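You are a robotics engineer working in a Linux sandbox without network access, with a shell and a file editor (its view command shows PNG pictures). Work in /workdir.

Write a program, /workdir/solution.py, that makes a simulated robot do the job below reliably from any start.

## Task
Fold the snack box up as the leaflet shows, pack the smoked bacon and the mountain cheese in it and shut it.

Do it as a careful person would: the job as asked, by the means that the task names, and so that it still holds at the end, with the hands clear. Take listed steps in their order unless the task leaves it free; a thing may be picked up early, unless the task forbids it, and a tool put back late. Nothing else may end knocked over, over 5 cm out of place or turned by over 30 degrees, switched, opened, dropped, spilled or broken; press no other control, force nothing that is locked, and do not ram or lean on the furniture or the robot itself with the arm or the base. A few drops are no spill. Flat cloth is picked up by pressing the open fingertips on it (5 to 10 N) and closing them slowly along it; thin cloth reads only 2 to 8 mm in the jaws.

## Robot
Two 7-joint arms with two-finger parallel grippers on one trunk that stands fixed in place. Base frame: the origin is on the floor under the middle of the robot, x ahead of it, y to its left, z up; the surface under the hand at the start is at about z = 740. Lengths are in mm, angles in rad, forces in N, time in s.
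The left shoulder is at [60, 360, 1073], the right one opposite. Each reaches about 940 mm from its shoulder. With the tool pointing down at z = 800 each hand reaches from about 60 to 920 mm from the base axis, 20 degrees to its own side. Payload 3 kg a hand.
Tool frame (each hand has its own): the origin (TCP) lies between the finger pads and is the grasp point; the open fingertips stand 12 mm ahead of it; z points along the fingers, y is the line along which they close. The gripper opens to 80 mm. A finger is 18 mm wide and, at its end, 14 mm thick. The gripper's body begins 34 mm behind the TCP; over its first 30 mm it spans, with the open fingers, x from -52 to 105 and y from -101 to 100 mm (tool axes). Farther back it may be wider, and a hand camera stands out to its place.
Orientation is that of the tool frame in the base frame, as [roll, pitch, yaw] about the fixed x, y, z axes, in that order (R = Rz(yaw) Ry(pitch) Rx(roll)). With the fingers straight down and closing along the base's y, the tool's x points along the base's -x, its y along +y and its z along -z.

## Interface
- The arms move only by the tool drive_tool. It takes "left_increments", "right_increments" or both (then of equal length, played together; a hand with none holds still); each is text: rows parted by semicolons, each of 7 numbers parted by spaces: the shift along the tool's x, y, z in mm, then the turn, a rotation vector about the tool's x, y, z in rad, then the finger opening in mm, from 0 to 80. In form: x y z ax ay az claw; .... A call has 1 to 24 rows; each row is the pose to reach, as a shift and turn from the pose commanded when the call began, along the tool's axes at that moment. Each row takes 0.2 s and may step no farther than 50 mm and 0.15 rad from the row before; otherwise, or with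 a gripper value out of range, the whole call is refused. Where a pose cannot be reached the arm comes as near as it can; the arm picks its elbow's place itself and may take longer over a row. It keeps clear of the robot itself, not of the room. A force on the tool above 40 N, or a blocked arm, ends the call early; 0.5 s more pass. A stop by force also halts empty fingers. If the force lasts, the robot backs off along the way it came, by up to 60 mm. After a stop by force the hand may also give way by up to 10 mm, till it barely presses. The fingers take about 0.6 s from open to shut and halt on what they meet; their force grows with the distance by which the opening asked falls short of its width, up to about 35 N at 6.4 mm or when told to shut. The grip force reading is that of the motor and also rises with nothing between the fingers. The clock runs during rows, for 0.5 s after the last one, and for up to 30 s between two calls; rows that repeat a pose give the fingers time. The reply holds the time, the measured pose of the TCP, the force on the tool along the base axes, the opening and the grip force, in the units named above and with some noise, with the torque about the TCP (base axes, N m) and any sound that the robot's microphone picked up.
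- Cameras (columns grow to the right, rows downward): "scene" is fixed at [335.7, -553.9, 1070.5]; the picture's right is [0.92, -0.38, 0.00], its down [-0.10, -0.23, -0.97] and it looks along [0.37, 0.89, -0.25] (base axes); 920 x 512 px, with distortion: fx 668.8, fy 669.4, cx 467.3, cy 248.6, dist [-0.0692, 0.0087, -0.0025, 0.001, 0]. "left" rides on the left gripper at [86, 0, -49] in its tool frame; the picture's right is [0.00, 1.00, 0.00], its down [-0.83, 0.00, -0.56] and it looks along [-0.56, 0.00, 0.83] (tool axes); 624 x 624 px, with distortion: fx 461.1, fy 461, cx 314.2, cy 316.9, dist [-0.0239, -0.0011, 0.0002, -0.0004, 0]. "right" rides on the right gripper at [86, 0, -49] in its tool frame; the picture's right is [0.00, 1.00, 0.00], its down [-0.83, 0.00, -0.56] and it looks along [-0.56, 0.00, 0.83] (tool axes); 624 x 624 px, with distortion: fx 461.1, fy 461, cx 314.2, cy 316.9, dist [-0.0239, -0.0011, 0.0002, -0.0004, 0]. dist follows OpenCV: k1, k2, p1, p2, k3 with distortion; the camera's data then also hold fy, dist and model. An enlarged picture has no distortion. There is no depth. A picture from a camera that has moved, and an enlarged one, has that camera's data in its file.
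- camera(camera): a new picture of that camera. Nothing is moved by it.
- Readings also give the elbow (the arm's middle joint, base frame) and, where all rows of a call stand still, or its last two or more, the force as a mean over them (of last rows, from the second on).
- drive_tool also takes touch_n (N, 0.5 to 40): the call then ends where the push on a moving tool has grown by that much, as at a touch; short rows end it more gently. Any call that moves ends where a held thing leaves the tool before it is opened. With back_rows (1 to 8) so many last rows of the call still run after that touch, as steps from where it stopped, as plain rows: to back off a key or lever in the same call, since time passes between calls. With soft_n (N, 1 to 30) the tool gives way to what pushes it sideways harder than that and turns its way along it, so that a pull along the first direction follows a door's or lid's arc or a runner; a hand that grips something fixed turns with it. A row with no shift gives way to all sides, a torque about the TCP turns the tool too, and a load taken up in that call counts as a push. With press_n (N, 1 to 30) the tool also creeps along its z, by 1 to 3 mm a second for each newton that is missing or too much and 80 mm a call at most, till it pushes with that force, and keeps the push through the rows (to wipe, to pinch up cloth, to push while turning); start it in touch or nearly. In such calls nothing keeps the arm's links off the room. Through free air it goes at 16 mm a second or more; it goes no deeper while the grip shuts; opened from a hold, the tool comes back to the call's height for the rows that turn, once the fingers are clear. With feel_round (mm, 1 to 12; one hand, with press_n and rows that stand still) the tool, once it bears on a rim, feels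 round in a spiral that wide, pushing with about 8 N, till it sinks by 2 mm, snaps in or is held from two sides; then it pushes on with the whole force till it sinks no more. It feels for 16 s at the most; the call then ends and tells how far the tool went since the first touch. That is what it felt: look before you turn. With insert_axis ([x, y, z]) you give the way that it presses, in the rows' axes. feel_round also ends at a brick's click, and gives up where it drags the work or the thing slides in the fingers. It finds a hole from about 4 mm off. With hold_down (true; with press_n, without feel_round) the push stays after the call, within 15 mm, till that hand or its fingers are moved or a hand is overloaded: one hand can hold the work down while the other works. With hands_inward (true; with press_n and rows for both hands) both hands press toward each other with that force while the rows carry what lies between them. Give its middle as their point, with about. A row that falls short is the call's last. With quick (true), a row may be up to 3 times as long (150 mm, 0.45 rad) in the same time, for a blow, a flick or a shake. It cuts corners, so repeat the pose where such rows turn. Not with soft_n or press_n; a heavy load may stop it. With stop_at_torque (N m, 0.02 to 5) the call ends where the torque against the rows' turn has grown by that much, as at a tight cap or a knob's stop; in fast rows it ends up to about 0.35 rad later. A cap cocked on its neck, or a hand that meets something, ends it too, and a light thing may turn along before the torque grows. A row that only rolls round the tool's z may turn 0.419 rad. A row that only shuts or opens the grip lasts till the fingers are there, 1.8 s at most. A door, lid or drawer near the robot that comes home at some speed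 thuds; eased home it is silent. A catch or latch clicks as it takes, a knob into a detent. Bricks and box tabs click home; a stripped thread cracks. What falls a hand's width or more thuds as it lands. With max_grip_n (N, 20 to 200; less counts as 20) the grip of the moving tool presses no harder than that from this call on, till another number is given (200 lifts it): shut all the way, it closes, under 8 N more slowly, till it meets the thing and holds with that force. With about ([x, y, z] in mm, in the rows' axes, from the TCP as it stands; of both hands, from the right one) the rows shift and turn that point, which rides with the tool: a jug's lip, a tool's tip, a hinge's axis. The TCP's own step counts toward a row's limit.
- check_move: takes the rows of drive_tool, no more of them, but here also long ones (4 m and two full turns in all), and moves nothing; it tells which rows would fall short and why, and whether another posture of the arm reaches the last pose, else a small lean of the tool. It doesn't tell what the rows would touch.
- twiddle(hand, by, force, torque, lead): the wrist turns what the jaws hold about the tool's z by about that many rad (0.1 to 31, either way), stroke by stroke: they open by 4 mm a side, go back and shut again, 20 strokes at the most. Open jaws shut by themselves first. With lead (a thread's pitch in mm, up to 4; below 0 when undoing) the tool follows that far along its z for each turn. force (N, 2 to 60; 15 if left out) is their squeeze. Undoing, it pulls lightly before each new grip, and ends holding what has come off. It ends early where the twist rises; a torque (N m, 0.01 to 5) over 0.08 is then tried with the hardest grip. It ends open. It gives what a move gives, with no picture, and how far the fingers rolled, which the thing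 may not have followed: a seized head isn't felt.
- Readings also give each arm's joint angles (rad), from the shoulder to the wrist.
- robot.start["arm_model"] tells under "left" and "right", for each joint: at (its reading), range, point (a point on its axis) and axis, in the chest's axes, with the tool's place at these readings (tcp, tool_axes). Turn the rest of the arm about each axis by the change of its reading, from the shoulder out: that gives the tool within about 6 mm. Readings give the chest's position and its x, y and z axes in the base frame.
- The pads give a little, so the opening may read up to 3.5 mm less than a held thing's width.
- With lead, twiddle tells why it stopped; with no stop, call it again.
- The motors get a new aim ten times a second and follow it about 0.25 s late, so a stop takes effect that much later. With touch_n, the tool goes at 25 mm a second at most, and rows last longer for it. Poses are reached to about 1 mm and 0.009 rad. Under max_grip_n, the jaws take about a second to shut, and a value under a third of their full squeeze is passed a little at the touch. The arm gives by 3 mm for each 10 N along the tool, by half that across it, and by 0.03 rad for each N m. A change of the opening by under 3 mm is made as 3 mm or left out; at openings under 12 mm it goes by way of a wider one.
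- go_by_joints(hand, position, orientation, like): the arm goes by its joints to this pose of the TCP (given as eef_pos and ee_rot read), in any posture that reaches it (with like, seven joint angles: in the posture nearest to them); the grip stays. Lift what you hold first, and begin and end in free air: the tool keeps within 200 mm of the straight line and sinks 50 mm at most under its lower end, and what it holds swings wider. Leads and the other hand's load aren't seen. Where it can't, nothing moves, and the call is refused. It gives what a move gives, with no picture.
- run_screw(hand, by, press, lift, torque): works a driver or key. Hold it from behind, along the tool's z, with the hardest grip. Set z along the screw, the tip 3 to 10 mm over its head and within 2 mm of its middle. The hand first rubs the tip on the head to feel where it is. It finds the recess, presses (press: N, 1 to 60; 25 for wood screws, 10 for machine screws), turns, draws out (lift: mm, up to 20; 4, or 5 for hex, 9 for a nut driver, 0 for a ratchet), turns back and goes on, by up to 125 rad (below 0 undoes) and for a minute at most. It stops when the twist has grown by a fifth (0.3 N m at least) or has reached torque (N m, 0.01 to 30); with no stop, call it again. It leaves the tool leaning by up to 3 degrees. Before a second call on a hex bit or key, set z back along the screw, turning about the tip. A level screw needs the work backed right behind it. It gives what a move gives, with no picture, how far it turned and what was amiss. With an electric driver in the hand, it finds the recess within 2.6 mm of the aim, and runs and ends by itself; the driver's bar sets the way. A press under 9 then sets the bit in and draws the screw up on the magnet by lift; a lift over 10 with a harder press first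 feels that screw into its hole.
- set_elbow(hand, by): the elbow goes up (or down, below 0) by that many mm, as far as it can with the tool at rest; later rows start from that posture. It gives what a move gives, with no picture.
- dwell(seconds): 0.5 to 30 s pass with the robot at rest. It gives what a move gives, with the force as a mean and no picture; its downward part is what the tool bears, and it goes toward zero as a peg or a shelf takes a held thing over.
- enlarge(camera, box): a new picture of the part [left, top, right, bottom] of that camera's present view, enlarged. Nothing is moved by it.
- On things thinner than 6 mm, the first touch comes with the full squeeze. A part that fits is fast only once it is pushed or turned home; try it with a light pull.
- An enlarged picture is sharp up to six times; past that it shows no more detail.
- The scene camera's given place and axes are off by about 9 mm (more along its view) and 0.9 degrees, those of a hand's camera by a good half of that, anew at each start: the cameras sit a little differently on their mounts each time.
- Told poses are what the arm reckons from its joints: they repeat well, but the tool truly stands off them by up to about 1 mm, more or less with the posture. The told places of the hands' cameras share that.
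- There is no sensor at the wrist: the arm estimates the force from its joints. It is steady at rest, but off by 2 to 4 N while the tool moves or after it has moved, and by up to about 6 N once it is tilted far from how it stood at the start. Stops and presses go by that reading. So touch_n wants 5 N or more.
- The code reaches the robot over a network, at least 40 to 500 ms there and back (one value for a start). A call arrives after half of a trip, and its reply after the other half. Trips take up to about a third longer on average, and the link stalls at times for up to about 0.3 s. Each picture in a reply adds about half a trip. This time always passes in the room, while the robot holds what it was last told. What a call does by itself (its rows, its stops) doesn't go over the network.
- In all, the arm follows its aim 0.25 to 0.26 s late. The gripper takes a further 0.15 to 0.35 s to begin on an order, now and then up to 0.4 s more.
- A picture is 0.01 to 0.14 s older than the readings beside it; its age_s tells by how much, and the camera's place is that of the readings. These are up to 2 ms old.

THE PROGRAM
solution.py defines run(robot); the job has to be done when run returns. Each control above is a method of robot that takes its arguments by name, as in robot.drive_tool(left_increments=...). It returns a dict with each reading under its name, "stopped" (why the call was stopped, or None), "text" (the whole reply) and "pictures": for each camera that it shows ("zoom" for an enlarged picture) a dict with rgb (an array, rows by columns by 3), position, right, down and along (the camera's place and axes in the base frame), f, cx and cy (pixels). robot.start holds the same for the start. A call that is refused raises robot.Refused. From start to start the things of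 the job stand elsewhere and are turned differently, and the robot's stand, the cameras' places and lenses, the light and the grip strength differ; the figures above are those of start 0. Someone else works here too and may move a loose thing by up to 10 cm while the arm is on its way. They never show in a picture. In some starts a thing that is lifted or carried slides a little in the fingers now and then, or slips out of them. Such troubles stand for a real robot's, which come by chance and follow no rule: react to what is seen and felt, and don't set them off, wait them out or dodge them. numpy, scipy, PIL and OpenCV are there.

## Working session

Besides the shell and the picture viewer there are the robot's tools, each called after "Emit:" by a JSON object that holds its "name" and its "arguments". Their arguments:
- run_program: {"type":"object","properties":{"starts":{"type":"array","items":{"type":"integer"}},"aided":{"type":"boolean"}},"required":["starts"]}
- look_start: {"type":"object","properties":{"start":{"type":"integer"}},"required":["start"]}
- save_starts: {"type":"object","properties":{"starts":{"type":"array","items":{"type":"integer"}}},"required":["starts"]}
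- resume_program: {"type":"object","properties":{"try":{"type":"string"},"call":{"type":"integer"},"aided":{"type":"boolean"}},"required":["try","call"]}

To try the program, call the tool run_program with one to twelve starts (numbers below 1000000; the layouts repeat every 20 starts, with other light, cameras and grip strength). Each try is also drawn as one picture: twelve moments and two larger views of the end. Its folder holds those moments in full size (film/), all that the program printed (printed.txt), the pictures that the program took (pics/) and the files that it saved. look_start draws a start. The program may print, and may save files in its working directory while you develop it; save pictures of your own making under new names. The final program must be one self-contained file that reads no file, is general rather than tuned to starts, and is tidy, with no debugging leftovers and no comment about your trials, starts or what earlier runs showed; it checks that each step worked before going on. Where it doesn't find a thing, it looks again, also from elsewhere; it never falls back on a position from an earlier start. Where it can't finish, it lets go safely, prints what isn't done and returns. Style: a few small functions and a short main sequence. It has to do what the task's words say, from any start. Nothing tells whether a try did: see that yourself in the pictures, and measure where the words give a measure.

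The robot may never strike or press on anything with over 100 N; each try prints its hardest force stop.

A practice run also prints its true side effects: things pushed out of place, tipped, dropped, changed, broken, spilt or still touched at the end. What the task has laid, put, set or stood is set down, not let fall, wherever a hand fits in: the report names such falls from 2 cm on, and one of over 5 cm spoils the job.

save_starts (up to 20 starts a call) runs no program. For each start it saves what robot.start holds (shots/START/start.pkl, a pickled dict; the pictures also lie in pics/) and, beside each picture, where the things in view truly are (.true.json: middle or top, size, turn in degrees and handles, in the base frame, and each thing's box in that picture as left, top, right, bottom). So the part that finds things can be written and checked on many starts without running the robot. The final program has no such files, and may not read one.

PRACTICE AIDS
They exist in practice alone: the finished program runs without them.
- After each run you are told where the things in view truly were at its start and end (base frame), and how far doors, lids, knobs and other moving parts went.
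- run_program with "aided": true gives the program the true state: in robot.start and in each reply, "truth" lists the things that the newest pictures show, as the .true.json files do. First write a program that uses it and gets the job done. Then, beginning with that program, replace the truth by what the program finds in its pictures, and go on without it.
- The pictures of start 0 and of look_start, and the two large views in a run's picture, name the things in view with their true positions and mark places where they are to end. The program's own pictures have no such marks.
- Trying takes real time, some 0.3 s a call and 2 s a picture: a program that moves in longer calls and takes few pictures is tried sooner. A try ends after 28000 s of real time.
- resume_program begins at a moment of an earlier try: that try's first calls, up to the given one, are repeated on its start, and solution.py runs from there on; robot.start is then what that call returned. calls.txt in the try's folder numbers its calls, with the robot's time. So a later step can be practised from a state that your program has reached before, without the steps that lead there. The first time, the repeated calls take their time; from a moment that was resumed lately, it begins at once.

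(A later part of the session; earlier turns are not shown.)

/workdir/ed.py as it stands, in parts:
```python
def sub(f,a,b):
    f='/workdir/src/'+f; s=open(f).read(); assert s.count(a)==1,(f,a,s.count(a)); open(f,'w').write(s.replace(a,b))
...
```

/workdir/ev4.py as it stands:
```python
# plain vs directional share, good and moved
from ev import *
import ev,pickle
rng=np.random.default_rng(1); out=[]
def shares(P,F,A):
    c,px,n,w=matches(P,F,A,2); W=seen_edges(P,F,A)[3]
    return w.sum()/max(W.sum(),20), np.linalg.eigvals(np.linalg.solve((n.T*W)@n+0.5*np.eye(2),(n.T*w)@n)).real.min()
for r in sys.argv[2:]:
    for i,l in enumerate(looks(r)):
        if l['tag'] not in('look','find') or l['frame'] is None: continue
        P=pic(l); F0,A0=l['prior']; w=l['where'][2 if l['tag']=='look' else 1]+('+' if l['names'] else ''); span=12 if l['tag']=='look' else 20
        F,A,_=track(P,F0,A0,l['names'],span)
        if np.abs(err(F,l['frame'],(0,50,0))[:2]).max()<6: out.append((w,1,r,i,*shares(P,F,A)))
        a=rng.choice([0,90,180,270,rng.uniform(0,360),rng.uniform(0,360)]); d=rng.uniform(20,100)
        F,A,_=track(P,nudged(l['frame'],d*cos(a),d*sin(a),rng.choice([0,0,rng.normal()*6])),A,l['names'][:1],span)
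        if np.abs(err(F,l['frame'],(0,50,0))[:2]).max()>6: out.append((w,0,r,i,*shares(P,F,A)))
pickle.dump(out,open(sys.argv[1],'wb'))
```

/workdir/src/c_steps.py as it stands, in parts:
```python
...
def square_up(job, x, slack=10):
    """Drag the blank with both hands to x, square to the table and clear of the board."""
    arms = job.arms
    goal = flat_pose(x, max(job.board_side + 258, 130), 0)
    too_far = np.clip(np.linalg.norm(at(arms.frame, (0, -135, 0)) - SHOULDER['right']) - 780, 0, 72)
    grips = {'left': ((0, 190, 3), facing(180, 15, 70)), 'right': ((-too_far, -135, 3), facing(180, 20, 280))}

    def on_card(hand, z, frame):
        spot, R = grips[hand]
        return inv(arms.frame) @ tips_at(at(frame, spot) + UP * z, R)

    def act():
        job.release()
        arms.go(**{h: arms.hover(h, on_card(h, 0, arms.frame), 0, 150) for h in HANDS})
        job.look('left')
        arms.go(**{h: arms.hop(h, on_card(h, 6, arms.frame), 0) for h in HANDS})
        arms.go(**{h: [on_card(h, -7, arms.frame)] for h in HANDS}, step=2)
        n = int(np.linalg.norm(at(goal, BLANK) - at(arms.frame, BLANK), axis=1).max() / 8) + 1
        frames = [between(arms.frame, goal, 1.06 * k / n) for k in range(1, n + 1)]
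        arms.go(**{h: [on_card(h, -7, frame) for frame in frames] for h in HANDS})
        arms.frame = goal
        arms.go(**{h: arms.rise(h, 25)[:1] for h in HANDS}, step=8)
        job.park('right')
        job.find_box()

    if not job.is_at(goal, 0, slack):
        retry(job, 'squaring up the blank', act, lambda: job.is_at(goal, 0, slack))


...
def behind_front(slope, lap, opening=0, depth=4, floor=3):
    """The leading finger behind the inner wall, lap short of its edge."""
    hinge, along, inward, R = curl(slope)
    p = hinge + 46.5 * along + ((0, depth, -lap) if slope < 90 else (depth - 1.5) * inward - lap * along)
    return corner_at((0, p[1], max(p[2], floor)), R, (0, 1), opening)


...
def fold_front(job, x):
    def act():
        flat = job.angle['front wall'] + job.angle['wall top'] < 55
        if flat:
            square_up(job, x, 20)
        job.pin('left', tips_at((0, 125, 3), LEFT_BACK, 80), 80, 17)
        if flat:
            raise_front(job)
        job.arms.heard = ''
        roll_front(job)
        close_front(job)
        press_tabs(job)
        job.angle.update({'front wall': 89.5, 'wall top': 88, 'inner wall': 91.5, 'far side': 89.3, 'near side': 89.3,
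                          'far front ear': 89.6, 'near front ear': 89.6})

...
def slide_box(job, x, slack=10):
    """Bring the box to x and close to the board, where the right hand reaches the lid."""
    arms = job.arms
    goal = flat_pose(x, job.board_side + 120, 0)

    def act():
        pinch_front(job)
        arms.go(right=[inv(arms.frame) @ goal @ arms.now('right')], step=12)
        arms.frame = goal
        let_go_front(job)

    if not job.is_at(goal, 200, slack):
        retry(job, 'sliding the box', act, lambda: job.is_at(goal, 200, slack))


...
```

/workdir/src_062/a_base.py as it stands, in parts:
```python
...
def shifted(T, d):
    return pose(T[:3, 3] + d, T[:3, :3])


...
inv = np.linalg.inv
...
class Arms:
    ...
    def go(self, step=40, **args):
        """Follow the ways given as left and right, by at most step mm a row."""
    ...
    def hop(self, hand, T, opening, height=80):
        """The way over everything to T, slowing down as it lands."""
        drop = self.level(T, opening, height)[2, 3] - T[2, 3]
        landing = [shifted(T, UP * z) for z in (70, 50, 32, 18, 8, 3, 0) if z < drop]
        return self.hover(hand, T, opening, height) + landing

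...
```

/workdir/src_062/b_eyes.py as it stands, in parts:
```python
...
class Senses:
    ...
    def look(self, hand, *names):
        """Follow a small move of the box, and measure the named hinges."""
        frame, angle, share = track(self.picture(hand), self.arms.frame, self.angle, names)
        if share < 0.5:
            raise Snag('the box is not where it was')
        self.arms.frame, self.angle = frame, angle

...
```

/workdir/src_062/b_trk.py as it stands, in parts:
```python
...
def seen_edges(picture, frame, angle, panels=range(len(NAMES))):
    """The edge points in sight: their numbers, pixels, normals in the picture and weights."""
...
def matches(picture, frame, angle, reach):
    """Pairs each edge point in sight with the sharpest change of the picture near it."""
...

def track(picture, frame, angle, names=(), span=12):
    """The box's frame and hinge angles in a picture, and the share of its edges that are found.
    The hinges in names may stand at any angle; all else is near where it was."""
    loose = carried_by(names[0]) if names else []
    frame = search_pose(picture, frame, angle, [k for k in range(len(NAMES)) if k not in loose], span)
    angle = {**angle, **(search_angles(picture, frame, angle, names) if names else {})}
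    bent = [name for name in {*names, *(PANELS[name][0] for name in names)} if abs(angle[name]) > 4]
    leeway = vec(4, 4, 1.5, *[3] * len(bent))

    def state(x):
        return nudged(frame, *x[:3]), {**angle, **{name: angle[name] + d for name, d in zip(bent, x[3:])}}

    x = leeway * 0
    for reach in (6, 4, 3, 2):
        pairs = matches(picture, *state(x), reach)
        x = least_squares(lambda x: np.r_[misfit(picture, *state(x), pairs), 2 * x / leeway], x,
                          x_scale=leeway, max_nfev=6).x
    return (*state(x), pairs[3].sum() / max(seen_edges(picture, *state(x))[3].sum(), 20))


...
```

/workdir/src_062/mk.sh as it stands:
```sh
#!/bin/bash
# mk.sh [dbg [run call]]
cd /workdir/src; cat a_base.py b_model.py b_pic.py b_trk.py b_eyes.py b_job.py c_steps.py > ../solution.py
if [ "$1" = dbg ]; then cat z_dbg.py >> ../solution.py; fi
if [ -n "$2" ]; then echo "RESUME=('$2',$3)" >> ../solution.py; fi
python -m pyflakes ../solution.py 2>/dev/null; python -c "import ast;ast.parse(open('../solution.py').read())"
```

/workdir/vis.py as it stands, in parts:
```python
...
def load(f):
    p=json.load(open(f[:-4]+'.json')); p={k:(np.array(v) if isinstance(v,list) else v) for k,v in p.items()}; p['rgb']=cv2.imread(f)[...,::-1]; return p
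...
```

```bash
cd /workdir && python - <<'E'
from ed import *
sub('c_steps.py',"job.board_side + 120","job.board_side + 132")
sub('b_trk.py',"""    return (*state(x), pairs[3].sum() / max(seen_edges(picture, *state(x))[3].sum(), 20))
""","""    return (*state(x), share_found(picture, *state(x)))
""")
sub('b_trk.py','''def track(''','''def share_found(picture, frame, angle):
    """The share of the edges in sight that the picture shows, in the direction where it is least."""
    _, _, normals, found = matches(picture, frame, angle, 2)
    expected = (normals.T * seen_edges(picture, frame, angle)[3]) @ normals + 4 * np.eye(2)
    return np.linalg.eigvals(inv(expected) @ ((normals.T * found) @ normals + 2.6 * np.eye(2))).real.min()


def track(''')
sub('b_eyes.py',"if share < 0.5:","if share < 0.4:")
sub('c_steps.py',"""    arms = job.arms
    arms.go(right=arms.hop('right', shifted(behind_front(105, 11, 52), (0, -50, 0)), 52, 100), step=25)
    arms.go(right=[behind_front(a, 11, 52) for a in range(105, 151, 9)], step=8)
""","""    arms, first = job.arms, np.interp(job.angle['front wall'] + job.angle['wall top'], (45, 72), (50, 105))
    arms.go(right=arms.hop('right', shifted(behind_front(first, 11, 52), (0, -50, 0)), 52, 100), step=25)
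    arms.go(right=[behind_front(a, 11, 52) for a in np.linspace(first, 150, 8)], step=8)
""")
sub('c_steps.py',"job.angle['wall top'] < 55","job.angle['wall top'] < 45")
E
sed -i 's/^    return w.sum().*/    return w.sum()\/max(W.sum(),20), share_found(P,F,A)/' ev4.py
export OMP_NUM_THREADS=1; (timeout 550 python ev4.py /tmp/a.pkl 062_start1 062_start2 062_start4 062_start7 061_start0 061_start5 &  timeout 550 python ev4.py /tmp/b.pkl 062_start10 062_start13 062_start14 061_start9 061_start12 061_start19; wait); cat > ev4s.py <<'E'
import pickle,numpy as np
np.set_printoptions(precision=0,suppress=True)
o=pickle.load(open('/tmp/a.pkl','rb'))+pickle.load(open('/tmp/b.pkl','rb'))
for w in sorted({g[0] for g in o}):
    G=np.array([g[4:] for g in o if g[0]==w and g[1]])*100; B=np.array([g[4:] for g in o if g[0]==w and not g[1]])*100
    print('%-14s'%w,len(G),'dir good',np.percentile(G[:,1],(0,10,50)),'bad',np.percentile(B[:,1],(50,90,100)))
E
python ev4s.py; src/mk.sh dbg
```

```text
act            33 dir good [55. 66. 81.] bad [ 8. 14. 31.]
find_box       23 dir good [52. 67. 73.] bad [ 9. 19. 22.]
find_box+      26 dir good [64. 68. 76.] bad [22. 46. 57.]
is_shut+       12 dir good [65. 66. 69.] bad [25. 40. 44.]
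let_go_front   41 dir good [57. 62. 68.] bad [ 7. 30. 41.]
lift_panel     75 dir good [59. 74. 81.] bad [13. 26. 51.]
lift_panel+    61 dir good [48. 58. 73.] bad [22. 52. 65.]
pinch_front    29 dir good [56. 60. 67.] bad [ 9. 27. 52.]
raise_front    12 dir good [74. 75. 78.] bad [12. 20. 29.]
turn_ear+      96 dir good [47. 56. 67.] bad [15. 30. 65.]
```

```bash
cd /workdir && wc -l src/*.py && cat src/mk.sh && cat src/c_steps.py
```

```text
  263 src/a_base.py
   67 src/b_aided.py
  123 src/b_eyes.py
   51 src/b_job.py
   17 src/b_log.py
   62 src/b_model.py
   91 src/b_pic.py
  177 src/b_trk.py
  506 src/c_steps.py
   22 src/chk.py
   42 src/fake.py
   25 src/off.py
   11 src/t_chk.py
   13 src/t_lid.py
   18 src/t_lock.py
  105 src/z_dbg.py
 1593 total
#!/bin/bash
# mk.sh [dbg [run call]]
cd /workdir/src; cat a_base.py b_model.py b_pic.py b_trk.py b_eyes.py b_job.py c_steps.py > ../solution.py
if [ "$1" = dbg ]; then cat z_dbg.py >> ../solution.py; fi
if [ -n "$2" ]; then echo "RESUME=('$2',$3)" >> ../solution.py; fi
python -m pyflakes ../solution.py 2>/dev/null; python -c "import ast;ast.parse(open('../solution.py').read())"


# ---------------------------------------------------------------- folding

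def retry(job, what, act, done, *hinges):
    """Act until done() holds.  After a snag the hands stand back, and the box is looked at afresh."""
    for tries in range(7):
        try:
            if tries and done():
                return
            if tries < 6:
                act()
        except Snag as snag:
            print('%s: %s' % (what, snag))
            job.stand_back()
            job.find_box(*hinges)
    raise GiveUp(what)


def roomy(job, x):
    """x, or if that leaves the left arm no room at the near side, a place well in from the table's edge."""
    return x if x > 478 else max(490, job.arms.edge + 172)


def square_up(job, x, slack=10):
    """Drag the blank with both hands to x, square to the table and clear of the board."""
    arms = job.arms
    goal = flat_pose(x, max(job.board_side + 258, 130), 0)
    too_far = np.clip(np.linalg.norm(at(arms.frame, (0, -135, 0)) - SHOULDER['right']) - 780, 0, 72)
    grips = {'left': ((0, 190, 3), facing(180, 15, 70)), 'right': ((-too_far, -135, 3), facing(180, 20, 280))}

    def on_card(hand, z, frame):
        spot, R = grips[hand]
        return inv(arms.frame) @ tips_at(at(frame, spot) + UP * z, R)

    def act():
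        job.release()
        arms.go(**{h: arms.hover(h, on_card(h, 0, arms.frame), 0, 150) for h in HANDS})
        job.look('left')
        arms.go(**{h: arms.hop(h, on_card(h, 6, arms.frame), 0) for h in HANDS})
        arms.go(**{h: [on_card(h, -7, arms.frame)] for h in HANDS}, step=2)
        n = int(np.linalg.norm(at(goal, BLANK) - at(arms.frame, BLANK), axis=1).max() / 8) + 1
        frames = [between(arms.frame, goal, 1.06 * k / n) for k in range(1, n + 1)]
        arms.go(**{h: [on_card(h, -7, frame) for frame in frames] for h in HANDS})
        arms.frame = goal
        arms.go(**{h: arms.rise(h, 25)[:1] for h in HANDS}, step=8)
        job.park('right')
        job.find_box()

    if not job.is_at(goal, 0, slack):
        retry(job, 'squaring up the blank', act, lambda: job.is_at(goal, 0, slack))


def lift_panel(job, name, R, hinge, out, depth, top, wait):
    """Lift a panel by its edge with one left fingertip and bend it over to the angle top.

    R(angle) is the hand's orientation.  A flat panel is first raised a little by friction,
    which leaves a gap under its edge for a second stroke.
    """
    arms, hinge, out = job.arms, vec(*hinge, 0), vec(*out, 0)

    def place(r, z, a=0):
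        return corner_at(hinge + out * r + UP * z, R(a), -out)

    def under(a, lap, floor, squeeze=3):
        if a > 90:
            return place((depth - 10) * cos(a) - 1.5 * sin(a), 1.5 + (depth - 12.5) * sin(a) + 1.5 * cos(a), a)
        lap = np.interp(a, (30, 80), (lap, 11))
        ramp = min(R(a)[:, 2] @ out / R(a)[2, 2], cos(a) / sin(a + 0.1))
        r = depth * cos(a) + 1.5 * sin(a) - np.interp(a, (25, 60), (squeeze, 3)) - lap * ramp
        return place(r, max(depth * sin(a) - lap, floor), a)

    def stroke(start, end, *how):
        return [under(a, *how) for a in np.arange(start, end, 190 / depth)]

    above = shifted(place(depth + 6, 0), -160 * R(0)[:, 2])
    arms.go(left=arms.hover('left', above, 0))
    job.look('left')
    if job.angle[name] < 15:
        squeeze, z = arms.catch_edge('left', lambda squeeze, z: place(depth - squeeze, z), -out, 13)
        arms.go(left=stroke(4, 29, max(0.5, -z), z, squeeze))
        arms.go(left=[place(depth + 4, 15), place(depth + 4, 2), place(depth - squeeze + 1, z + 1.5)], step=4)
        arms.go(left=stroke(4, min(top, 91), 5, z + 1.5, squeeze - 1))
    else:
        arms.go(left=arms.hop('left', place(depth + 7, 6), 0, 70))
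        arms.go(left=stroke(14, min(top, 91), 7, 5, 5), step=5)
    if top > 90:
        arms.go(left=[under(a, 0, 0) for a in (*range(96, top, 6), top, top)])
        arms.wait(wait)
    arms.go(left=[under(a, 12, 0) for a in range(top, max(top // 2 - 10, 15), -10)])
    job.expect(name, top)
    arms.go(left=arms.rise('left', 65) + [above, None], step=20)
    if top > 90:
        job.look('left', name)


def fold_sides(job):
    """A leaning hand can pin close to the lifting one but does not fit between two upright walls,
    so the near side is begun with one hold and finished with another."""
    far_x = job.arms.edge + 112
    near_x = roomy(job, far_x)

    def bend(name, pin, force, su, v, top):
        job.pin('right', pin, 80, force)
        lift_panel(job, name, lambda a: LEFT_BACK, (91.5 * su, v), (su, 0), 47.5, top, 6)

    def far():
        square_up(job, far_x)
        bend('far side', tips_at((-55, -22, 3), RIGHT_BACK, 80), 14, 1, 22, 154)

    def near():
        square_up(job, near_x, 12)
        if job.angle['near side'] < 30:
            job.angle['near side'] = 0
            bend('near side', tips_at((-16, -25, 3), RIGHT_BACK, 80), 21, -1, 22, 55)
        bend('near side', tips_at((-10, -56, 3), facing(180, 10, 0), 80), 18, -1, 66, 156)

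    retry(job, 'the far side', far, lambda: job.angle['far side'] > 76, 'far side')
    retry(job, 'the near side', near, lambda: job.angle['near side'] > 76, 'near side')
    return near_x


def turn_ear(job, hand, name, R, su, sv, top=145):
    """Sweep an ear inward about its hinge.  The push starts low and far out, or the side would
    lean in and jam the ear on the card below."""
    arms, tips = job.arms, fingertips(R)

    def behind(a, off=0):
        lean = 32 / np.tan(np.radians(job.angle[PANELS[name][0]])) * np.interp(a, (0, 90), (0.4, 1))
        hinge = vec(su * (91.5 + lean), sv * 93.1, np.interp(a, (40, 90), (13, 27)))
        p = hinge + np.interp(a, (0, 60, 140), (55, 44, 38)) * vec(-su * sin(a), sv * cos(a), 0)
        return against(tips_at(p, R), tips, p, vec(su * cos(a), sv * sin(a), 0), -1.5 - off)

    arms.go(**{hand: arms.hover(hand, behind(0, 28), 0, 120)})
    job.look(hand, name)
    start = int(min(job.angle[name], 0))
    arms.go(**{hand: arms.hop(hand, behind(start, 20), 0)})
    arms.go(**{hand: [behind(a) for a in (*range(start, top, 10), top, top)]}, step=8)
    arms.wait(4)
    arms.go(**{hand: [behind(a) for a in range(top, top - 80, -15)] + [None]})
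    job.expect(name, top)
    arms.go(**{hand: arms.rise(hand, 120)}, step=20)
    job.look(hand, name)


def fold_ears(job, x):
    def act(name, su, sv):
        square_up(job, x, 35)
        if sv > 0:
            job.pin('right', FRONT_PIN, 80)
            turn_ear(job, 'left', name, rolled(8), su, sv)
        else:
            job.pin('left', BACK_PIN, 80)
            turn_ear(job, 'right', name, rolled(-12), su, sv)

    for name, su, sv in (('near back ear', -1, 1), ('far back ear', 1, 1),
                         ('far front ear', 1, -1), ('near front ear', -1, -1)):
        retry(job, 'the ' + name, lambda: act(name, su, sv), lambda: job.angle[name] > 72, name)


def curl(slope):
    """The inner wall's hinge when that wall has this slope, the directions along the wall and
    into its outer face, and how the right hand leans for it."""
    wall, top, _ = (np.interp(slope, CURL.sum(1), angles) for angles in CURL.cumsum(1).T)
    hinge = vec(0, -96.5 - 48.1 * cos(wall) - 6.9 * cos(top), 1.5 + 48.1 * sin(wall) + 6.9 * sin(top))
    R = rolled(-np.interp(slope, (85, 140, 160, 200, 245), (0, 32, 32, 25, 0)))
    return hinge, vec(0, -cos(slope), sin(slope)), vec(0, sin(slope), cos(slope)), R


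def behind_front(slope, lap, opening=0, depth=4, floor=3):
    """The leading finger behind the inner wall, lap short of its edge."""
    hinge, along, inward, R = curl(slope)
    p = hinge + 46.5 * along + ((0, depth, -lap) if slope < 90 else (depth - 1.5) * inward - lap * along)
    return corner_at((0, p[1], max(p[2], floor)), R, (0, 1), opening)


def astride(slope, r, slack):
    """One finger r along the inner wall, the other just outside the front wall."""
    hinge, along, inward, R = curl(slope)
    inner, across = hinge + r * along + inward * np.interp(slope, (154, 180), (-0.5, 1.5)), R[:, 1]
    opening = (inner[1] + 98 + slack) / across[1]
    return [(pose(inner - across * opening / 2 - R[:, 2] * 12, R), opening), None, None]


def raise_front(job):
    """Lift the chain of front wall, wall top and inner wall until it stays curled."""
    arms, start = job.arms, behind_front(0, 1.5, depth=-6, floor=0)
    arms.go(right=arms.hover('right', start, 0, 120))
    job.look('right')
    squeeze, z = arms.catch_edge('right', lambda squeeze, z: shifted(start, (0, 6 + squeeze, z)), (0, 1, 0), 11)
    arms.go(right=[behind_front(a, 2.5, 0, np.interp(a, (0, 75), (squeeze, 2.5)), z) for a in np.arange(3, 53, 3.5)])
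    arms.go(right=[shifted(start, UP * 30), shifted(start, UP * 4)], step=8)
    arms.go(right=[behind_front(a, 11) for a in range(12, 151, 6)], step=8)
    arms.go(right=[behind_front(a, 11) for a in (135, 120, 105)] + [shifted(behind_front(105, 11), (0, -50, 0))], step=15)
    job.angle.update({'front wall': 37, 'wall top': 35, 'inner wall': 2})


def roll_front(job):
    """Stand the front wall up and roll the inner wall over between the fingers.  The wall is
    eased back before that, or it would hold the ears under the inner wall like a prop."""
    arms, first = job.arms, np.interp(job.angle['front wall'] + job.angle['wall top'], (45, 72), (50, 105))
    arms.go(right=arms.hop('right', shifted(behind_front(first, 11, 52), (0, -50, 0)), 52, 100), step=25)
    arms.go(right=[behind_front(a, 11, 52) for a in np.linspace(first, 150, 8)], step=8)
    arms.go(right=astride(151, 34, 6) + astride(154, 32.5, 5) + astride(168, 32.5, 4), step=5, max_grip_n=20)
    for slope in (182, 196):
        arms.attempt(right=astride(slope, 32, 3), step=3)


def close_front(job):
    """Pinch the double wall shut.  Its tabs drag on the base, so that can take a few goes."""
    arms = job.arms
    for _ in range(5):
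        for slope, r in ((210, 31), (225, 31), (240, 40), (250, 40)):
            arms.attempt(right=astride(slope, r, 1), step=4)
        arms.attempt(right=[(on_front(23), 0), None, None] + rocking(23, 6))
        if 4 < arms.width('right') < 14 and arms.tip_height('right') < 20:
            return
    raise Snag('the double wall does not close')


def rocking(z, tilt):
    return [on_front(z, a) for a in (tilt, tilt, -tilt, -tilt, 0, 0)]


def press_tabs(job):
    """Press the tabs home with the palm, rocking so that the pads slip, until they click."""
    arms, z = job.arms, 14
    for tilt in (4, 4, 4, 4, 6, 6):
        arms.attempt(right=rocking(z, tilt), step=4)
        if 'click' in arms.heard:
            return
        z = max(2, z - np.clip((29 - arms.force('right')[2]) / 2, 0, 4))
    raise Snag('the tabs do not click home')


def fold_front(job, x):
    def act():
        flat = job.angle['front wall'] + job.angle['wall top'] < 45
        if flat:
            square_up(job, x, 20)
        job.pin('left', tips_at((0, 125, 3), LEFT_BACK, 80), 80, 17)
        if flat:
            raise_front(job)
        job.arms.heard = ''
        roll_front(job)
        close_front(job)
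        press_tabs(job)
        job.angle.update({'front wall': 89.5, 'wall top': 88, 'inner wall': 91.5, 'far side': 89.3, 'near side': 89.3,
                          'far front ear': 89.6, 'near front ear': 89.6})

    retry(job, 'the front wall', act, lambda: job.angle['inner wall'] > 85, 'front wall', 'wall top')
    let_go_front(job)


def on_front(z, tilt=0):
    """The right hand astride the double wall; below z = 19 its palm bears on the wall's top."""
    return pose((0, -93.5, z), turn((0, 1, 0), tilt) @ rolled(0))


def pinch_front(job):
    """Take the locked front wall between the right fingers."""
    arms = job.arms
    job.release()
    job.park('left')
    arms.go(right=arms.hover('right', ABOVE_FRONT, 40))
    arms.straighten('right')
    job.look('right')
    arms.go(right=arms.hop('right', on_front(20), 40) + [(None, 0), None, None], max_grip_n=20)
    if not 4 < arms.width('right') < 14:
        raise Snag('the front wall is not between the fingers')


def let_go_front(job):
    """A pinch works the tabs upward, so the palm seats them as the hand leaves."""
    arms = job.arms
    arms.attempt(right=[on_front(16), (None, 30), None, None], step=6)
    arms.attempt(right=[(on_front(11), 30), None], step=3)
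    push = max(arms.force('right')[2], 5)
    arms.attempt(right=[on_front(17.5 - np.clip(6.5 * 26 / push, 6.5, 14)), None], step=3)
    arms.attempt(right=[on_front(24), on_front(70)], step=12)
    job.release()
    job.park('left')
    arms.go(right=[ABOVE_FRONT, None])
    job.look('right')


def slide_box(job, x, slack=10):
    """Bring the box to x and close to the board, where the right hand reaches the lid."""
    arms = job.arms
    goal = flat_pose(x, job.board_side + 132, 0)

    def act():
        pinch_front(job)
        arms.go(right=[inv(arms.frame) @ goal @ arms.now('right')], step=12)
        arms.frame = goal
        let_go_front(job)

    if not job.is_at(goal, 200, slack):
        retry(job, 'sliding the box', act, lambda: job.is_at(goal, 200, slack))


def crease_lid(job):
    """The wings are bent until they stay square.  The flap keeps its spring: it holds the lid shut."""
    far_x = job.arms.edge + 102
    near_x = roomy(job, far_x)

    def crease(name, x, least, u, force, *how):
        def act():
            slide_box(job, x)
            job.pin('right', tips_at((u, 203, 3), RIGHT_BACK, 72), 72, force)
            lift_panel(job, name, *how)

        retry(job, 'the ' + name, act, lambda: job.angle[name] > least, name)

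    crease('far wing', far_x, 81, -10, 14, lambda a: LEFT_BACK, (87, 255), (1, 0), 39, 158, 5)
    crease('near wing', near_x, 81, 10, 21, lambda a: LEFT_BACK, (-87, 255), (-1, 0), 39, 158, 5)
    crease('flap', near_x, 45, 0, 16, lambda a: rolled(np.interp(a, (30, 90), (0, 22))), (35, 327.5), (0, 1), 40, 123, 0.5)
    return near_x


# ---------------------------------------------------------------- lid and food

def on_lid(wall, slope, d):
    """The point d along the lid, with the back wall at one angle and the lid at that slope."""
    return vec(0, 96.5 + 48 * cos(wall) + d * cos(slope), 1.5 + 48 * sin(wall) + d * sin(slope))


def raise_lid(job):
    """Swing the lid up by its flap and keep it in line with the back wall, so that only the wall's
    crease is broken in.  Later that one then gives first, and the wings clear the ears."""
    arms = job.arms

    def by_flap(wall):
        slope = wall + np.interp(wall, (0, 15), (0, 6))
        flap = slope + np.interp(slope, (0, 70), (80, 45))
        edge = on_lid(wall, slope, np.interp(wall, (0, 50), (183, 188)))
        return pose(edge + 24 * vec(0, cos(flap), sin(flap)), rolled(90 - flap))

    def act():
        pinch_front(job)
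        start = job.angle['back wall'] + 0.8 * job.angle['lid']
        arms.go(left=arms.hover('left', by_flap(start), 44, 30 + job.headroom()))
        job.look('left')
        arms.go(left=arms.hop('left', shifted(by_flap(start), (0, 4, 0)), 44))
        arms.go(left=[(by_flap(start), 0), None, None], step=8, max_grip_n=20)
        if arms.width('left') < 1:
            raise Snag('the flap is not between the fingers')
        arms.go(left=[by_flap(a) for a in np.arange(start + 2, 77, 4)], step=20)
        arms.wait(5)
        arms.go(left=[by_flap(a) for a in range(70, 29, -5)])
        T = arms.now('left')
        clear = shifted(T, -60 * T[:3, 2])
        arms.go(left=[(None, 40), None, None, clear, shifted(clear, (0, 100, 0))], step=15)
        job.angle.update({'back wall': 24, 'lid': 3})
        let_go_front(job)
        job.park('right')
        job.find_box('back wall', 'lid')

    retry(job, 'raising the lid', act, lambda: job.angle['back wall'] + job.angle['lid'] > 19, 'back wall', 'lid')


def take(job, name):
    """Look at a pack once more from right above it, since it may have been moved, and grip it."""
    arms, food = job.arms, job.find_food(name)

    def grip():
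        bearing = (yaw_of(food) - 115) % 180 + 115
        return tips_at((*food[:2, 3], max(food[2, 3] + 4, 7)), facing(bearing))

    for _ in range(3):
        arms.go(right=arms.hover('right', grip(), 72, 120))
        job.picture('right')
        was, food = food, job.see_food(name, food)
        if food is None:
            raise Snag('it is not where it was')
        if np.linalg.norm(food[:2, 3] - was[:2, 3]) < 15:
            break
    arms.go(right=arms.hop('right', shifted(grip(), UP * 22), 72))
    arms.go(right=[grip()], step=5, touch_n=9)
    arms.go(right=[(None, 0), None, None], max_grip_n=20)
    if not 42 < arms.width('right') < 60:
        raise Snag('it is not between the fingers')


def pack(job, name, v):
    """Carry a pack of food into the box and set it down across it at v."""
    arms, seat = job.arms, tips_at((0, v, 7), rolled(0))

    def act():
        job.park('left')
        take(job, name)
        arms.go(right=arms.hop('right', shifted(seat, UP * 14), 0, 68), step=25)
        if arms.width('right') < 42:
            raise Snag('it slipped out')
        arms.attempt(right=[seat], step=3, touch_n=8)
        arms.go(right=[(None, arms.width('right') + 10), None, None] + arms.rise('right', 90), step=15)

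    def packed():
        job.park('left')
        job.view('right', STEEP, (0, v - 30), 260)
        food = job.see_food(name, seat)
        return food is not None and np.abs(food[:2, 3] - (0, v)).max() < 14 and abs(sin(yaw_of(food))) < 0.2

    retry(job, 'packing the ' + name, act, packed)


def push_lid(wall, slope, d, lean, depth=0.5):
    """The leading finger of the open left hand on the lid's outer face."""
    p, R = on_lid(wall, slope, d), rolled(lean)
    finger = vec(*[(0, y, 12) for y in (-54, -40)]) @ R.T
    return against(corner_at(p, R, (0, -1), 80), finger, p, vec(0, sin(slope), -cos(slope)), depth)


def swing_lid(slope):
    return push_lid(90, slope, np.interp(slope, (134, 160), (64, 90)), np.interp(slope, (134, 160, 180), (40, 25, 15)),
                    np.interp(slope, (134, 160, 170, 180), (0.5, -1, -1, 1)))


def push_flap(slope, out, lap):
    """The right fingers, almost upright, against the edge of the flap as it stands out from plumb."""
    edge = on_lid(90, slope, 183) - 40 * vec(0, sin(out), cos(out))
    return corner_at((0, edge[1] - 1.5 + 0.2 * lap, max(edge[2] - lap, 55)), facing(270, 12, 270), (0, 1), 60)


def stand_back_wall(job, stop):
    """Lift the lid by its edge, then push low on it: the back wall has to stand before the wings
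    can pass the ears.  The right hand keeps the box from sliding."""
    arms = job.arms

    def finger(r, a, lean):
        return corner_at((0, 96.5 + r * cos(a), r * sin(a)), rolled(lean), (0, -1), 80)

    entry = finger(205, 18, 30)
    arms.go(right=arms.hop('right', shifted(stop, (0, -14, 0)), 80) + [None, shifted(stop, (0, -6, 0)), stop])
    arms.go(left=[(shifted(entry, (0, 80, 60)), 80), None, shifted(entry, (0, 80, 0)), None, entry], step=20)
    arms.go(left=[finger(205, a, np.interp(a, (18, 30), (30, 40))) for a in np.arange(21, 93, 3.9)], step=15)
    arms.go(left=[push_lid(78, 94, 54, 40)], step=10)
    arms.go(left=[push_lid(min(92, 78 + 28 * s), 94 + 40 * s, 54 + 10 * s, 40) for s in np.linspace(0, 1, 11)], step=8)


def tuck_lid(job, stop):
    """Swing the lid down while the right hand folds the flap in behind the front wall."""
    arms = job.arms
    arms.go(left=[swing_lid(a) for a in range(134, 155, 2)], step=15)
    ready = shifted(push_flap(161, 60, 8), (0, -12, 0))
    arms.go(right=[shifted(stop, (0, -50, 0)), shifted(stop, (0, -80, 70)), pose((0, -250, 125), rolled(-30)),
                   (shifted(ready, (0, -70, 30)), 60), None])
    arms.go(left=[swing_lid(a) for a in (156, 158, 160, 161)], right=[ready, None], step=20)
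    arms.go(right=[push_flap(161, a, np.interp(a, (0, 25), (0, 8))) for a in range(60, -7, -5)], step=8)
    slopes = range(162, 172)
    arms.go(left=[swing_lid(a) for a in slopes], right=[push_flap(a, np.interp(a, (168, 171), (-5, 0)), 0) for a in slopes])
    arms.go(right=[shifted(arms.now('right'), (0, -40, 10))], step=8)
    arms.go(left=[swing_lid(a) for a in (172, 174, 176, 178, 180, 180)])
    arms.go(left=[shifted(arms.now('left'), (0, 20, 150))], right=[shifted(arms.now('right'), (0, -60, 80))], step=10)


def shut(job, x):
    stop = corner_at((0, -99, 43), facing(90, 58, 270), (0, 1), 80)

    def act():
        slide_box(job, x, 20)
        job.park('left')
        stand_back_wall(job, stop)
        tuck_lid(job, stop)
        job.angle.update({'back wall': 89, 'lid': 92, 'flap': 87, 'far back ear': 90, 'near back ear': 90})
        job.park('right')
        job.arms.wait(3)
        job.find_box('back wall', 'lid')

    def is_shut():
        """The last few degrees show only from the side."""
        if job.angle['back wall'] + job.angle['lid'] < 160:
            return False
        job.park('left')
        job.view('right', facing(270, 20, 270), (0, -50), 320)
        job.look('right', 'lid')
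        return job.angle['back wall'] > 80 and job.angle['back wall'] + job.angle['lid'] > 177

    retry(job, 'shutting the lid', act, is_shut, 'back wall', 'lid')


def find_things(job):
    for _ in range(3):
        try:
            return job.survey()
        except Snag as snag:
            print('finding the things: %s' % snag)
    raise GiveUp('finding the things')


def run(robot):
    job = Job(robot)
    try:
        find_things(job)
        x = fold_sides(job)
        fold_ears(job, x)
        fold_front(job, x)
        x = crease_lid(job)
        raise_lid(job)
        pack(job, 'bacon', 46)
        pack(job, 'cheese', -29)
        shut(job, x)
        print('The box is folded, packed and shut.')
    except (GiveUp, Snag, robot.Refused) as what:
        job.stand_back()
        print('Not done: %s, and all that follows it.' % what)
```

```bash
cd /workdir && cat src/a_base.py src/b_model.py
```

```text
"""Fold the snack box from its flat blank, pack the bacon and the cheese in it and shut it.

Box frame: origin on the table under the middle of the base, v toward the lid, u across it
(away from the robot once the box is squared up), z up.  Lengths are in mm, angles in degrees.
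"""
import re
from itertools import product

import cv2
import numpy as np
from scipy.optimize import least_squares
from scipy.spatial.transform import Rotation

TABLE = 740.0
HANDS = ('left', 'right')
SHOULDER = {'left': (60, 360, TABLE), 'right': (60, -360, TABLE)}
UP = np.array([0., 0., 1.])


class Snag(Exception):
    """A move was stopped or did not have its effect; the step may be tried again."""


class GiveUp(Exception):
    """The job cannot be finished."""


# ---------------------------------------------------------------- geometry

def vec(*values):
    return np.array(values, float)


def cos(a):
    return np.cos(np.radians(a))


def sin(a):
    return np.sin(np.radians(a))


def unit(v):
    return np.asarray(v, float) / np.linalg.norm(v)


def turn(axis, angle):
    return Rotation.from_rotvec(unit(axis) * np.radians(angle)).as_matrix()


def pose(p, R=np.eye(3)):
    T = np.eye(4)
    T[:3, :3], T[:3, 3] = R, p
    return T


def flat_pose(x, y, yaw):
    return pose((x, y, TABLE), turn(UP, yaw))


def yaw_of(T):
    return np.degrees(np.arctan2(T[1, 0], T[0, 0]))


def at(T, points):
    return np.asarray(points, float) @ T[:3, :3].T + T[:3, 3]


def shifted(T, d):
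    return pose(T[:3, 3] + d, T[:3, :3])


def twist(T0, T1):
    return Rotation.from_matrix(T0[:3, :3].T @ T1[:3, :3]).as_rotvec()


def between(T0, T1, s):
    R = T0[:3, :3] @ Rotation.from_rotvec(twist(T0, T1) * s).as_matrix()
    return pose(T0[:3, 3] * (1 - s) + T1[:3, 3] * s, R)


inv = np.linalg.inv


def facing(camera, lean=0, toward=0):
    """Fingers down, the camera's side at one bearing, the wrist leaning toward another."""
    x = vec(cos(camera), sin(camera), 0)
    return turn((-sin(toward), cos(toward), 0), lean) @ np.c_[x, np.cross(-UP, x), -UP]


def rolled(lean):
    """Fingers closing along v, the wrist leaning toward the lid (below 0: away from it)."""
    return facing(180, lean, 90)


def fingertips(R, opening=0):
    """The outer corners of the fingertips, from the TCP."""
    half = opening / 2 + 14
    return vec(*[(x, y, 12) for x in (-9, 9) for y in (-half, half)]) @ R.T


def tips_at(p, R, opening=0):
    """The pose with the tips centred over p and their lowest corner at its height."""
    c = fingertips(R, opening)
    return pose(vec(*p) - (*c[:, :2].mean(0), c[:, 2].min()), R)


def corner_at(p, R, push, opening=0):
    """The pose with the low fingertip corner that leads along the level direction push at p."""
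    c = fingertips(R, opening)
    weight = np.exp(c @ (push[0], push[1], -0.6))
    return pose(vec(*p) - weight @ c / weight.sum(), R)


def against(T, points, p, normal, depth):
    """T moved along a face's normal until points (from the TCP) reach depth past p."""
    return shifted(T, -normal * (depth + ((T[:3, 3] + points - p) @ normal).min()))


# ---------------------------------------------------------------- arms

class Arms:
    """Drives the hands along ways of poses, given in a frame that follows the box."""

    def __init__(self, robot):
        self.robot, self.reply, self.heard = robot, robot.start, ''
        self.frame, self.edge = flat_pose(0, 0, 0), None
        self.aim = {h: self.measured(h) for h in HANDS}
        self.opening = {h: float(np.clip(self.width(h), 0, 80)) for h in HANDS}

    def measured(self, hand):
        R = Rotation.from_euler('xyz', self.reply[hand + '_ee_rot']).as_matrix()
        return pose(self.reply[hand + '_eef_pos'], R)

    def width(self, hand):
        return self.reply[hand + '_grip_width']

    def force(self, hand):
        return self.frame[:3, :3].T @ self.reply[hand + '_contact_force']

    def now(self, hand):
        return inv(self.frame) @ self.aim[hand]

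    def tip_height(self, hand):
        T = self.measured(hand)
        return T[2, 3] + fingertips(T[:3, :3], self.width(hand))[:, 2].min() - TABLE

    def rows(self, hand, way, step):
        """A way holds poses, (pose, opening) pairs and None for a pause."""
        T, w, rows = self.now(hand), self.opening[hand], []
        for item in way or [None]:
            T1, w1 = item if isinstance(item, tuple) else (item, w)
            T1 = T if T1 is None else T1
            n = max(np.linalg.norm(T1[:3, 3] - T[:3, 3]) / step, np.linalg.norm(twist(T, T1)) / 0.14)
            n = max(1, int(np.ceil(n - 1e-3)))
            rows += [(between(T, T1, k / n), w + (w1 - w) * k / n) for k in range(1, n + 1)]
            T, w = T1, w1
        return rows

    def text(self, hand, rows):
        steps = [(inv(self.now(hand)) @ T, w) for T, w in rows]
        return '; '.join(' '.join('%.4f' % v for v in (*D[:3, 3], *twist(np.eye(4), D), w))
                         for D, w in steps)

    def go(self, step=40, **args):
        """Follow the ways given as left and right, by at most step mm a row."""
        ways = {h: self.rows(h, args.pop(h), step) for h in HANDS if h in args}
        for _ in range(12):
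            rows = {h: self.rows(h, way, 45) for h, way in ways.items()}
            n = min(24, max(map(len, rows.values())))
            done = self.drive({h: (r + r[-1:] * n)[:n] for h, r in rows.items()}, n, args)
            ways = {h: r[done:] for h, r in rows.items()}
            if not any(ways.values()):
                return
        raise Snag('a pose is out of reach')

    def drive(self, rows, n, args):
        """One call; returns how many rows it ran.  A stop, or a row that falls well short, is a snag."""
        self.reply = self.robot.drive_tool(**{h + '_increments': self.text(h, r) for h, r in rows.items()}, **args)
        text, stopped = self.reply['text'], self.reply['stopped']
        self.heard += text.partition('heard:')[2].partition('\n')[0]
        short = re.findall(r'row (\d+): [^\n]*?short by (\S+) mm and (\S+) rad', text)
        done = min([n] + [int(row) for row, _, _ in short])
        for hand in HANDS:
            if hand in rows:
                T, self.opening[hand] = rows[hand][done - 1]
                self.aim[hand] = self.frame @ T
            if stopped or hand + ' hand out of reach' in text:
                self.aim[hand] = self.measured(hand)
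        if stopped or any(float(mm) > 12 or float(rad) > 0.15 for _, mm, rad in short):
            raise Snag(stopped or 'a pose is out of reach')
        return done

    def attempt(self, **args):
        """A move that may end early without harm."""
        try:
            self.go(**args)
        except Snag:
            pass

    def wait(self, seconds):
        self.reply = self.robot.dwell(seconds=seconds)

    def level(self, T, opening, height):
        """T raised, if need be, until the fingertips are at that height."""
        lowest = T[2, 3] + fingertips(T[:3, :3], opening)[:, 2].min()
        return shifted(T, UP * max(0, height - lowest))

    def rise(self, hand, height=80):
        return [self.level(self.now(hand), self.opening[hand], height), None]

    def hover(self, hand, T, opening, height=80):
        """The way up, across and to a halt above T."""
        return self.rise(hand, min(height, 80)) + [(self.level(T, opening, height), opening), None, None]

    def hop(self, hand, T, opening, height=80):
        """The way over everything to T, slowing down as it lands."""
        drop = self.level(T, opening, height)[2, 3] - T[2, 3]
        landing = [shifted(T, UP * z) for z in (70, 50, 32, 18, 8, 3, 0) if z < drop]
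        return self.hover(hand, T, opening, height) + landing

    def hold(self, hand, T, opening, force):
        """Pin the card under T with the fingertips."""
        # A pressing arm gives outward, so it is drawn toward its shoulder as much.
        down = unit(at(inv(self.frame), SHOULDER[hand]) - (*T[:2, 3], 0)) * 0.35 - UP
        self.go(**{hand: self.hop(hand, shifted(T, UP * 7), opening)})
        free = self.force(hand)[2]
        self.go(**{hand: [shifted(T, UP), shifted(T, down * 5)]}, step=1.6)
        push = self.force(hand)[2] - free
        if not (1 < self.tip_height(hand) < 7 and push > 4):
            raise Snag('the %s hand did not land on flat card' % hand)
        self.go(**{hand: [shifted(T, down * np.clip(5 * force / push, 4, 0.56 * force))]}, step=1.6)

    def catch_edge(self, hand, place, inward, push):
        """Press a fingertip that skims the table against the card's edge, hard enough to lift it
        by friction.  place(squeeze, z) gives the poses; returns the two values that do it."""
        self.go(**{hand: self.hop(hand, place(-6, 10), 0)})
        self.go(**{hand: [place(-6, 4), None]}, step=3)
        sag, free = self.tip_height(hand) - 4, self.force(hand)
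        self.go(**{hand: [place(-6, -1.7 - sag), None]}, step=0.5)
        floor = self.tip_height(hand)
        if floor > 2.2:
            raise Snag('the %s finger did not land on the table' % hand)
        beyond_table = (self.frame @ place(-6, 0))[0, 3] < self.edge - 16
        z = -4 if beyond_table else floor + 0.3 - sag
        self.go(**{hand: [place(-6, z), None, place(7, z)]}, step=1.7)
        squeeze = np.clip(7 * push / max((free - self.force(hand)) @ inward, 1), 6, 13)
        z -= np.clip((self.tip_height(hand) - z - sag) * squeeze / 7, -1, 4)
        self.go(**{hand: [place(squeeze, z)]}, step=1.7)
        return squeeze, z

    def straighten(self, hand):
        """Undo a flipped wrist, and swing the elbow back above the arm, out of the other arm's way."""
        joints = self.reply[hand + '_joint angles']
        reach = self.aim[hand][:3, 3] - SHOULDER[hand]
        aside = unit(np.cross(UP, reach)) @ (self.reply[hand + '_elbow'] - vec(*SHOULDER[hand]))
        if joints[5] < 0 or abs(joints[4]) > 1.9:
            self.attempt(**{hand: self.rise(hand, 260)})
            self.reply = self.robot.go_by_joints(
                hand=hand, position=[450, 1.1 * SHOULDER[hand][1], TABLE + 300], orientation=[np.pi, 0, np.pi],
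                like=[0, 0, 0, 2.3, 0, 0.9, 0])
        elif abs(aside) > 70:
            self.reply = self.robot.set_elbow(hand=hand, by=300)
        self.aim[hand] = self.measured(hand)


# ---------------------------------------------------------------- the box

def mirrored(points):
    return [(-u, v) for u, v in points]


def whole(points):
    return points + mirrored(points)[::-1]


SIDE = [(91.5, -94), (139, -94), (139, 94), (91.5, 94)]
FRONT_EAR = [(94, -93.1), (94, -153), (127, -153), (137, -134), (137, -93.1)]
BACK_EAR = [(137, 93.1), (137, 129), (126, 149), (93.5, 149), (93.5, 93.1)]
WING = [(87, 151.5), (93, 153), (102, 158), (110, 167), (118, 180), (126, 195), (126, 305.5), (87, 321)]
INNER = [(88, -151.5), (85, -198), (68, -198), (66, -201), (33, -201), (31, -198)]

# name: parent, a point of the hinge, the way the panel leads from it, outline (all on the flat blank)
PANELS = {
    'base': (None, (0, 0), (0, 1), whole([(91.5, -96.5), (91.5, 96.5)])),
    'far side': ('base', (91.5, 0), (1, 0), SIDE),
    'near side': ('base', (-91.5, 0), (-1, 0), mirrored(SIDE)),
    'far front ear': ('far side', (0, -93.1), (0, -1), FRONT_EAR),
    'near front ear': ('near side', (0, -93.1), (0, -1), mirrored(FRONT_EAR)),
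    'far back ear': ('far side', (0, 93.1), (0, 1), BACK_EAR),
    'near back ear': ('near side', (0, 93.1), (0, 1), mirrored(BACK_EAR)),
    'front wall': ('base', (0, -96.5), (0, -1), whole([(92, -96.5), (92, -144.6)])),
    'wall top': ('front wall', (0, -144.6), (0, -1), whole([(90, -144.6), (90, -151.5)])),
    'inner wall': ('wall top', (0, -151.5), (0, -1), whole(INNER)),
    'back wall': ('base', (0, 96.5), (0, 1), whole([(91, 96.5), (91, 144.5)])),
    'lid': ('back wall', (0, 144.5), (0, 1), whole([(87, 144.5), (87, 327.5)])),
    'far wing': ('lid', (87, 0), (1, 0), WING),
    'near wing': ('lid', (-87, 0), (-1, 0), mirrored(WING)),
    'flap': ('lid', (0, 327.5), (0, 1), whole([(81, 327.5), (70, 367.5)])),
}
# the angles of front wall, wall top and inner wall as they curl up together
CURL = vec((0, 0, 0), (8, 10, 9), (19, 19, 14), (27, 43, 12), (36, 53, 12), (50, 57, 11), (70, 55, 10), (92, 50, 9),
           (87, 57, 10), (87, 88, 25), (90, 90, 50), (90, 90, 90))
BLANK = vec((-139, -201, 0), (139, -201, 0), (139, 367, 0), (-139, 367, 0))
LENS, SIGHT = vec(86, 0, -49), vec(-0.56, 0, 0.83)
FINGER_ROW = 495    # a hand camera sees its own fingers below this row
LEFT_BACK = facing(270, 35, 90)
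RIGHT_BACK = facing(90, 35, 270)
LEFT_REST = tips_at((0, 420, 130), rolled(10))
RIGHT_REST = tips_at((0, -260, 130), rolled(0))
ABOVE_FRONT = pose((-40, -73, 170), rolled(0))
BACK_PIN = tips_at((0, 132, 3), facing(180, 6, 0), 80)
FRONT_PIN = tips_at((0, -128, 3), facing(180, 6, 0), 80)


def panel_poses(angle):
    """Where each panel has gone from its place on the flat blank."""
    poses = {}
    for name, (parent, point, lead, _) in PANELS.items():
        R, pivot = turn((lead[1], -lead[0], 0), angle[name]), vec(*point, 1.5)
        poses[name] = poses.get(parent, np.eye(4)) @ pose(pivot - R @ pivot, R)
    return poses


def outline(name, z=1.5):
    return np.c_[PANELS[name][3], np.full(len(PANELS[name][3]), z)]
```

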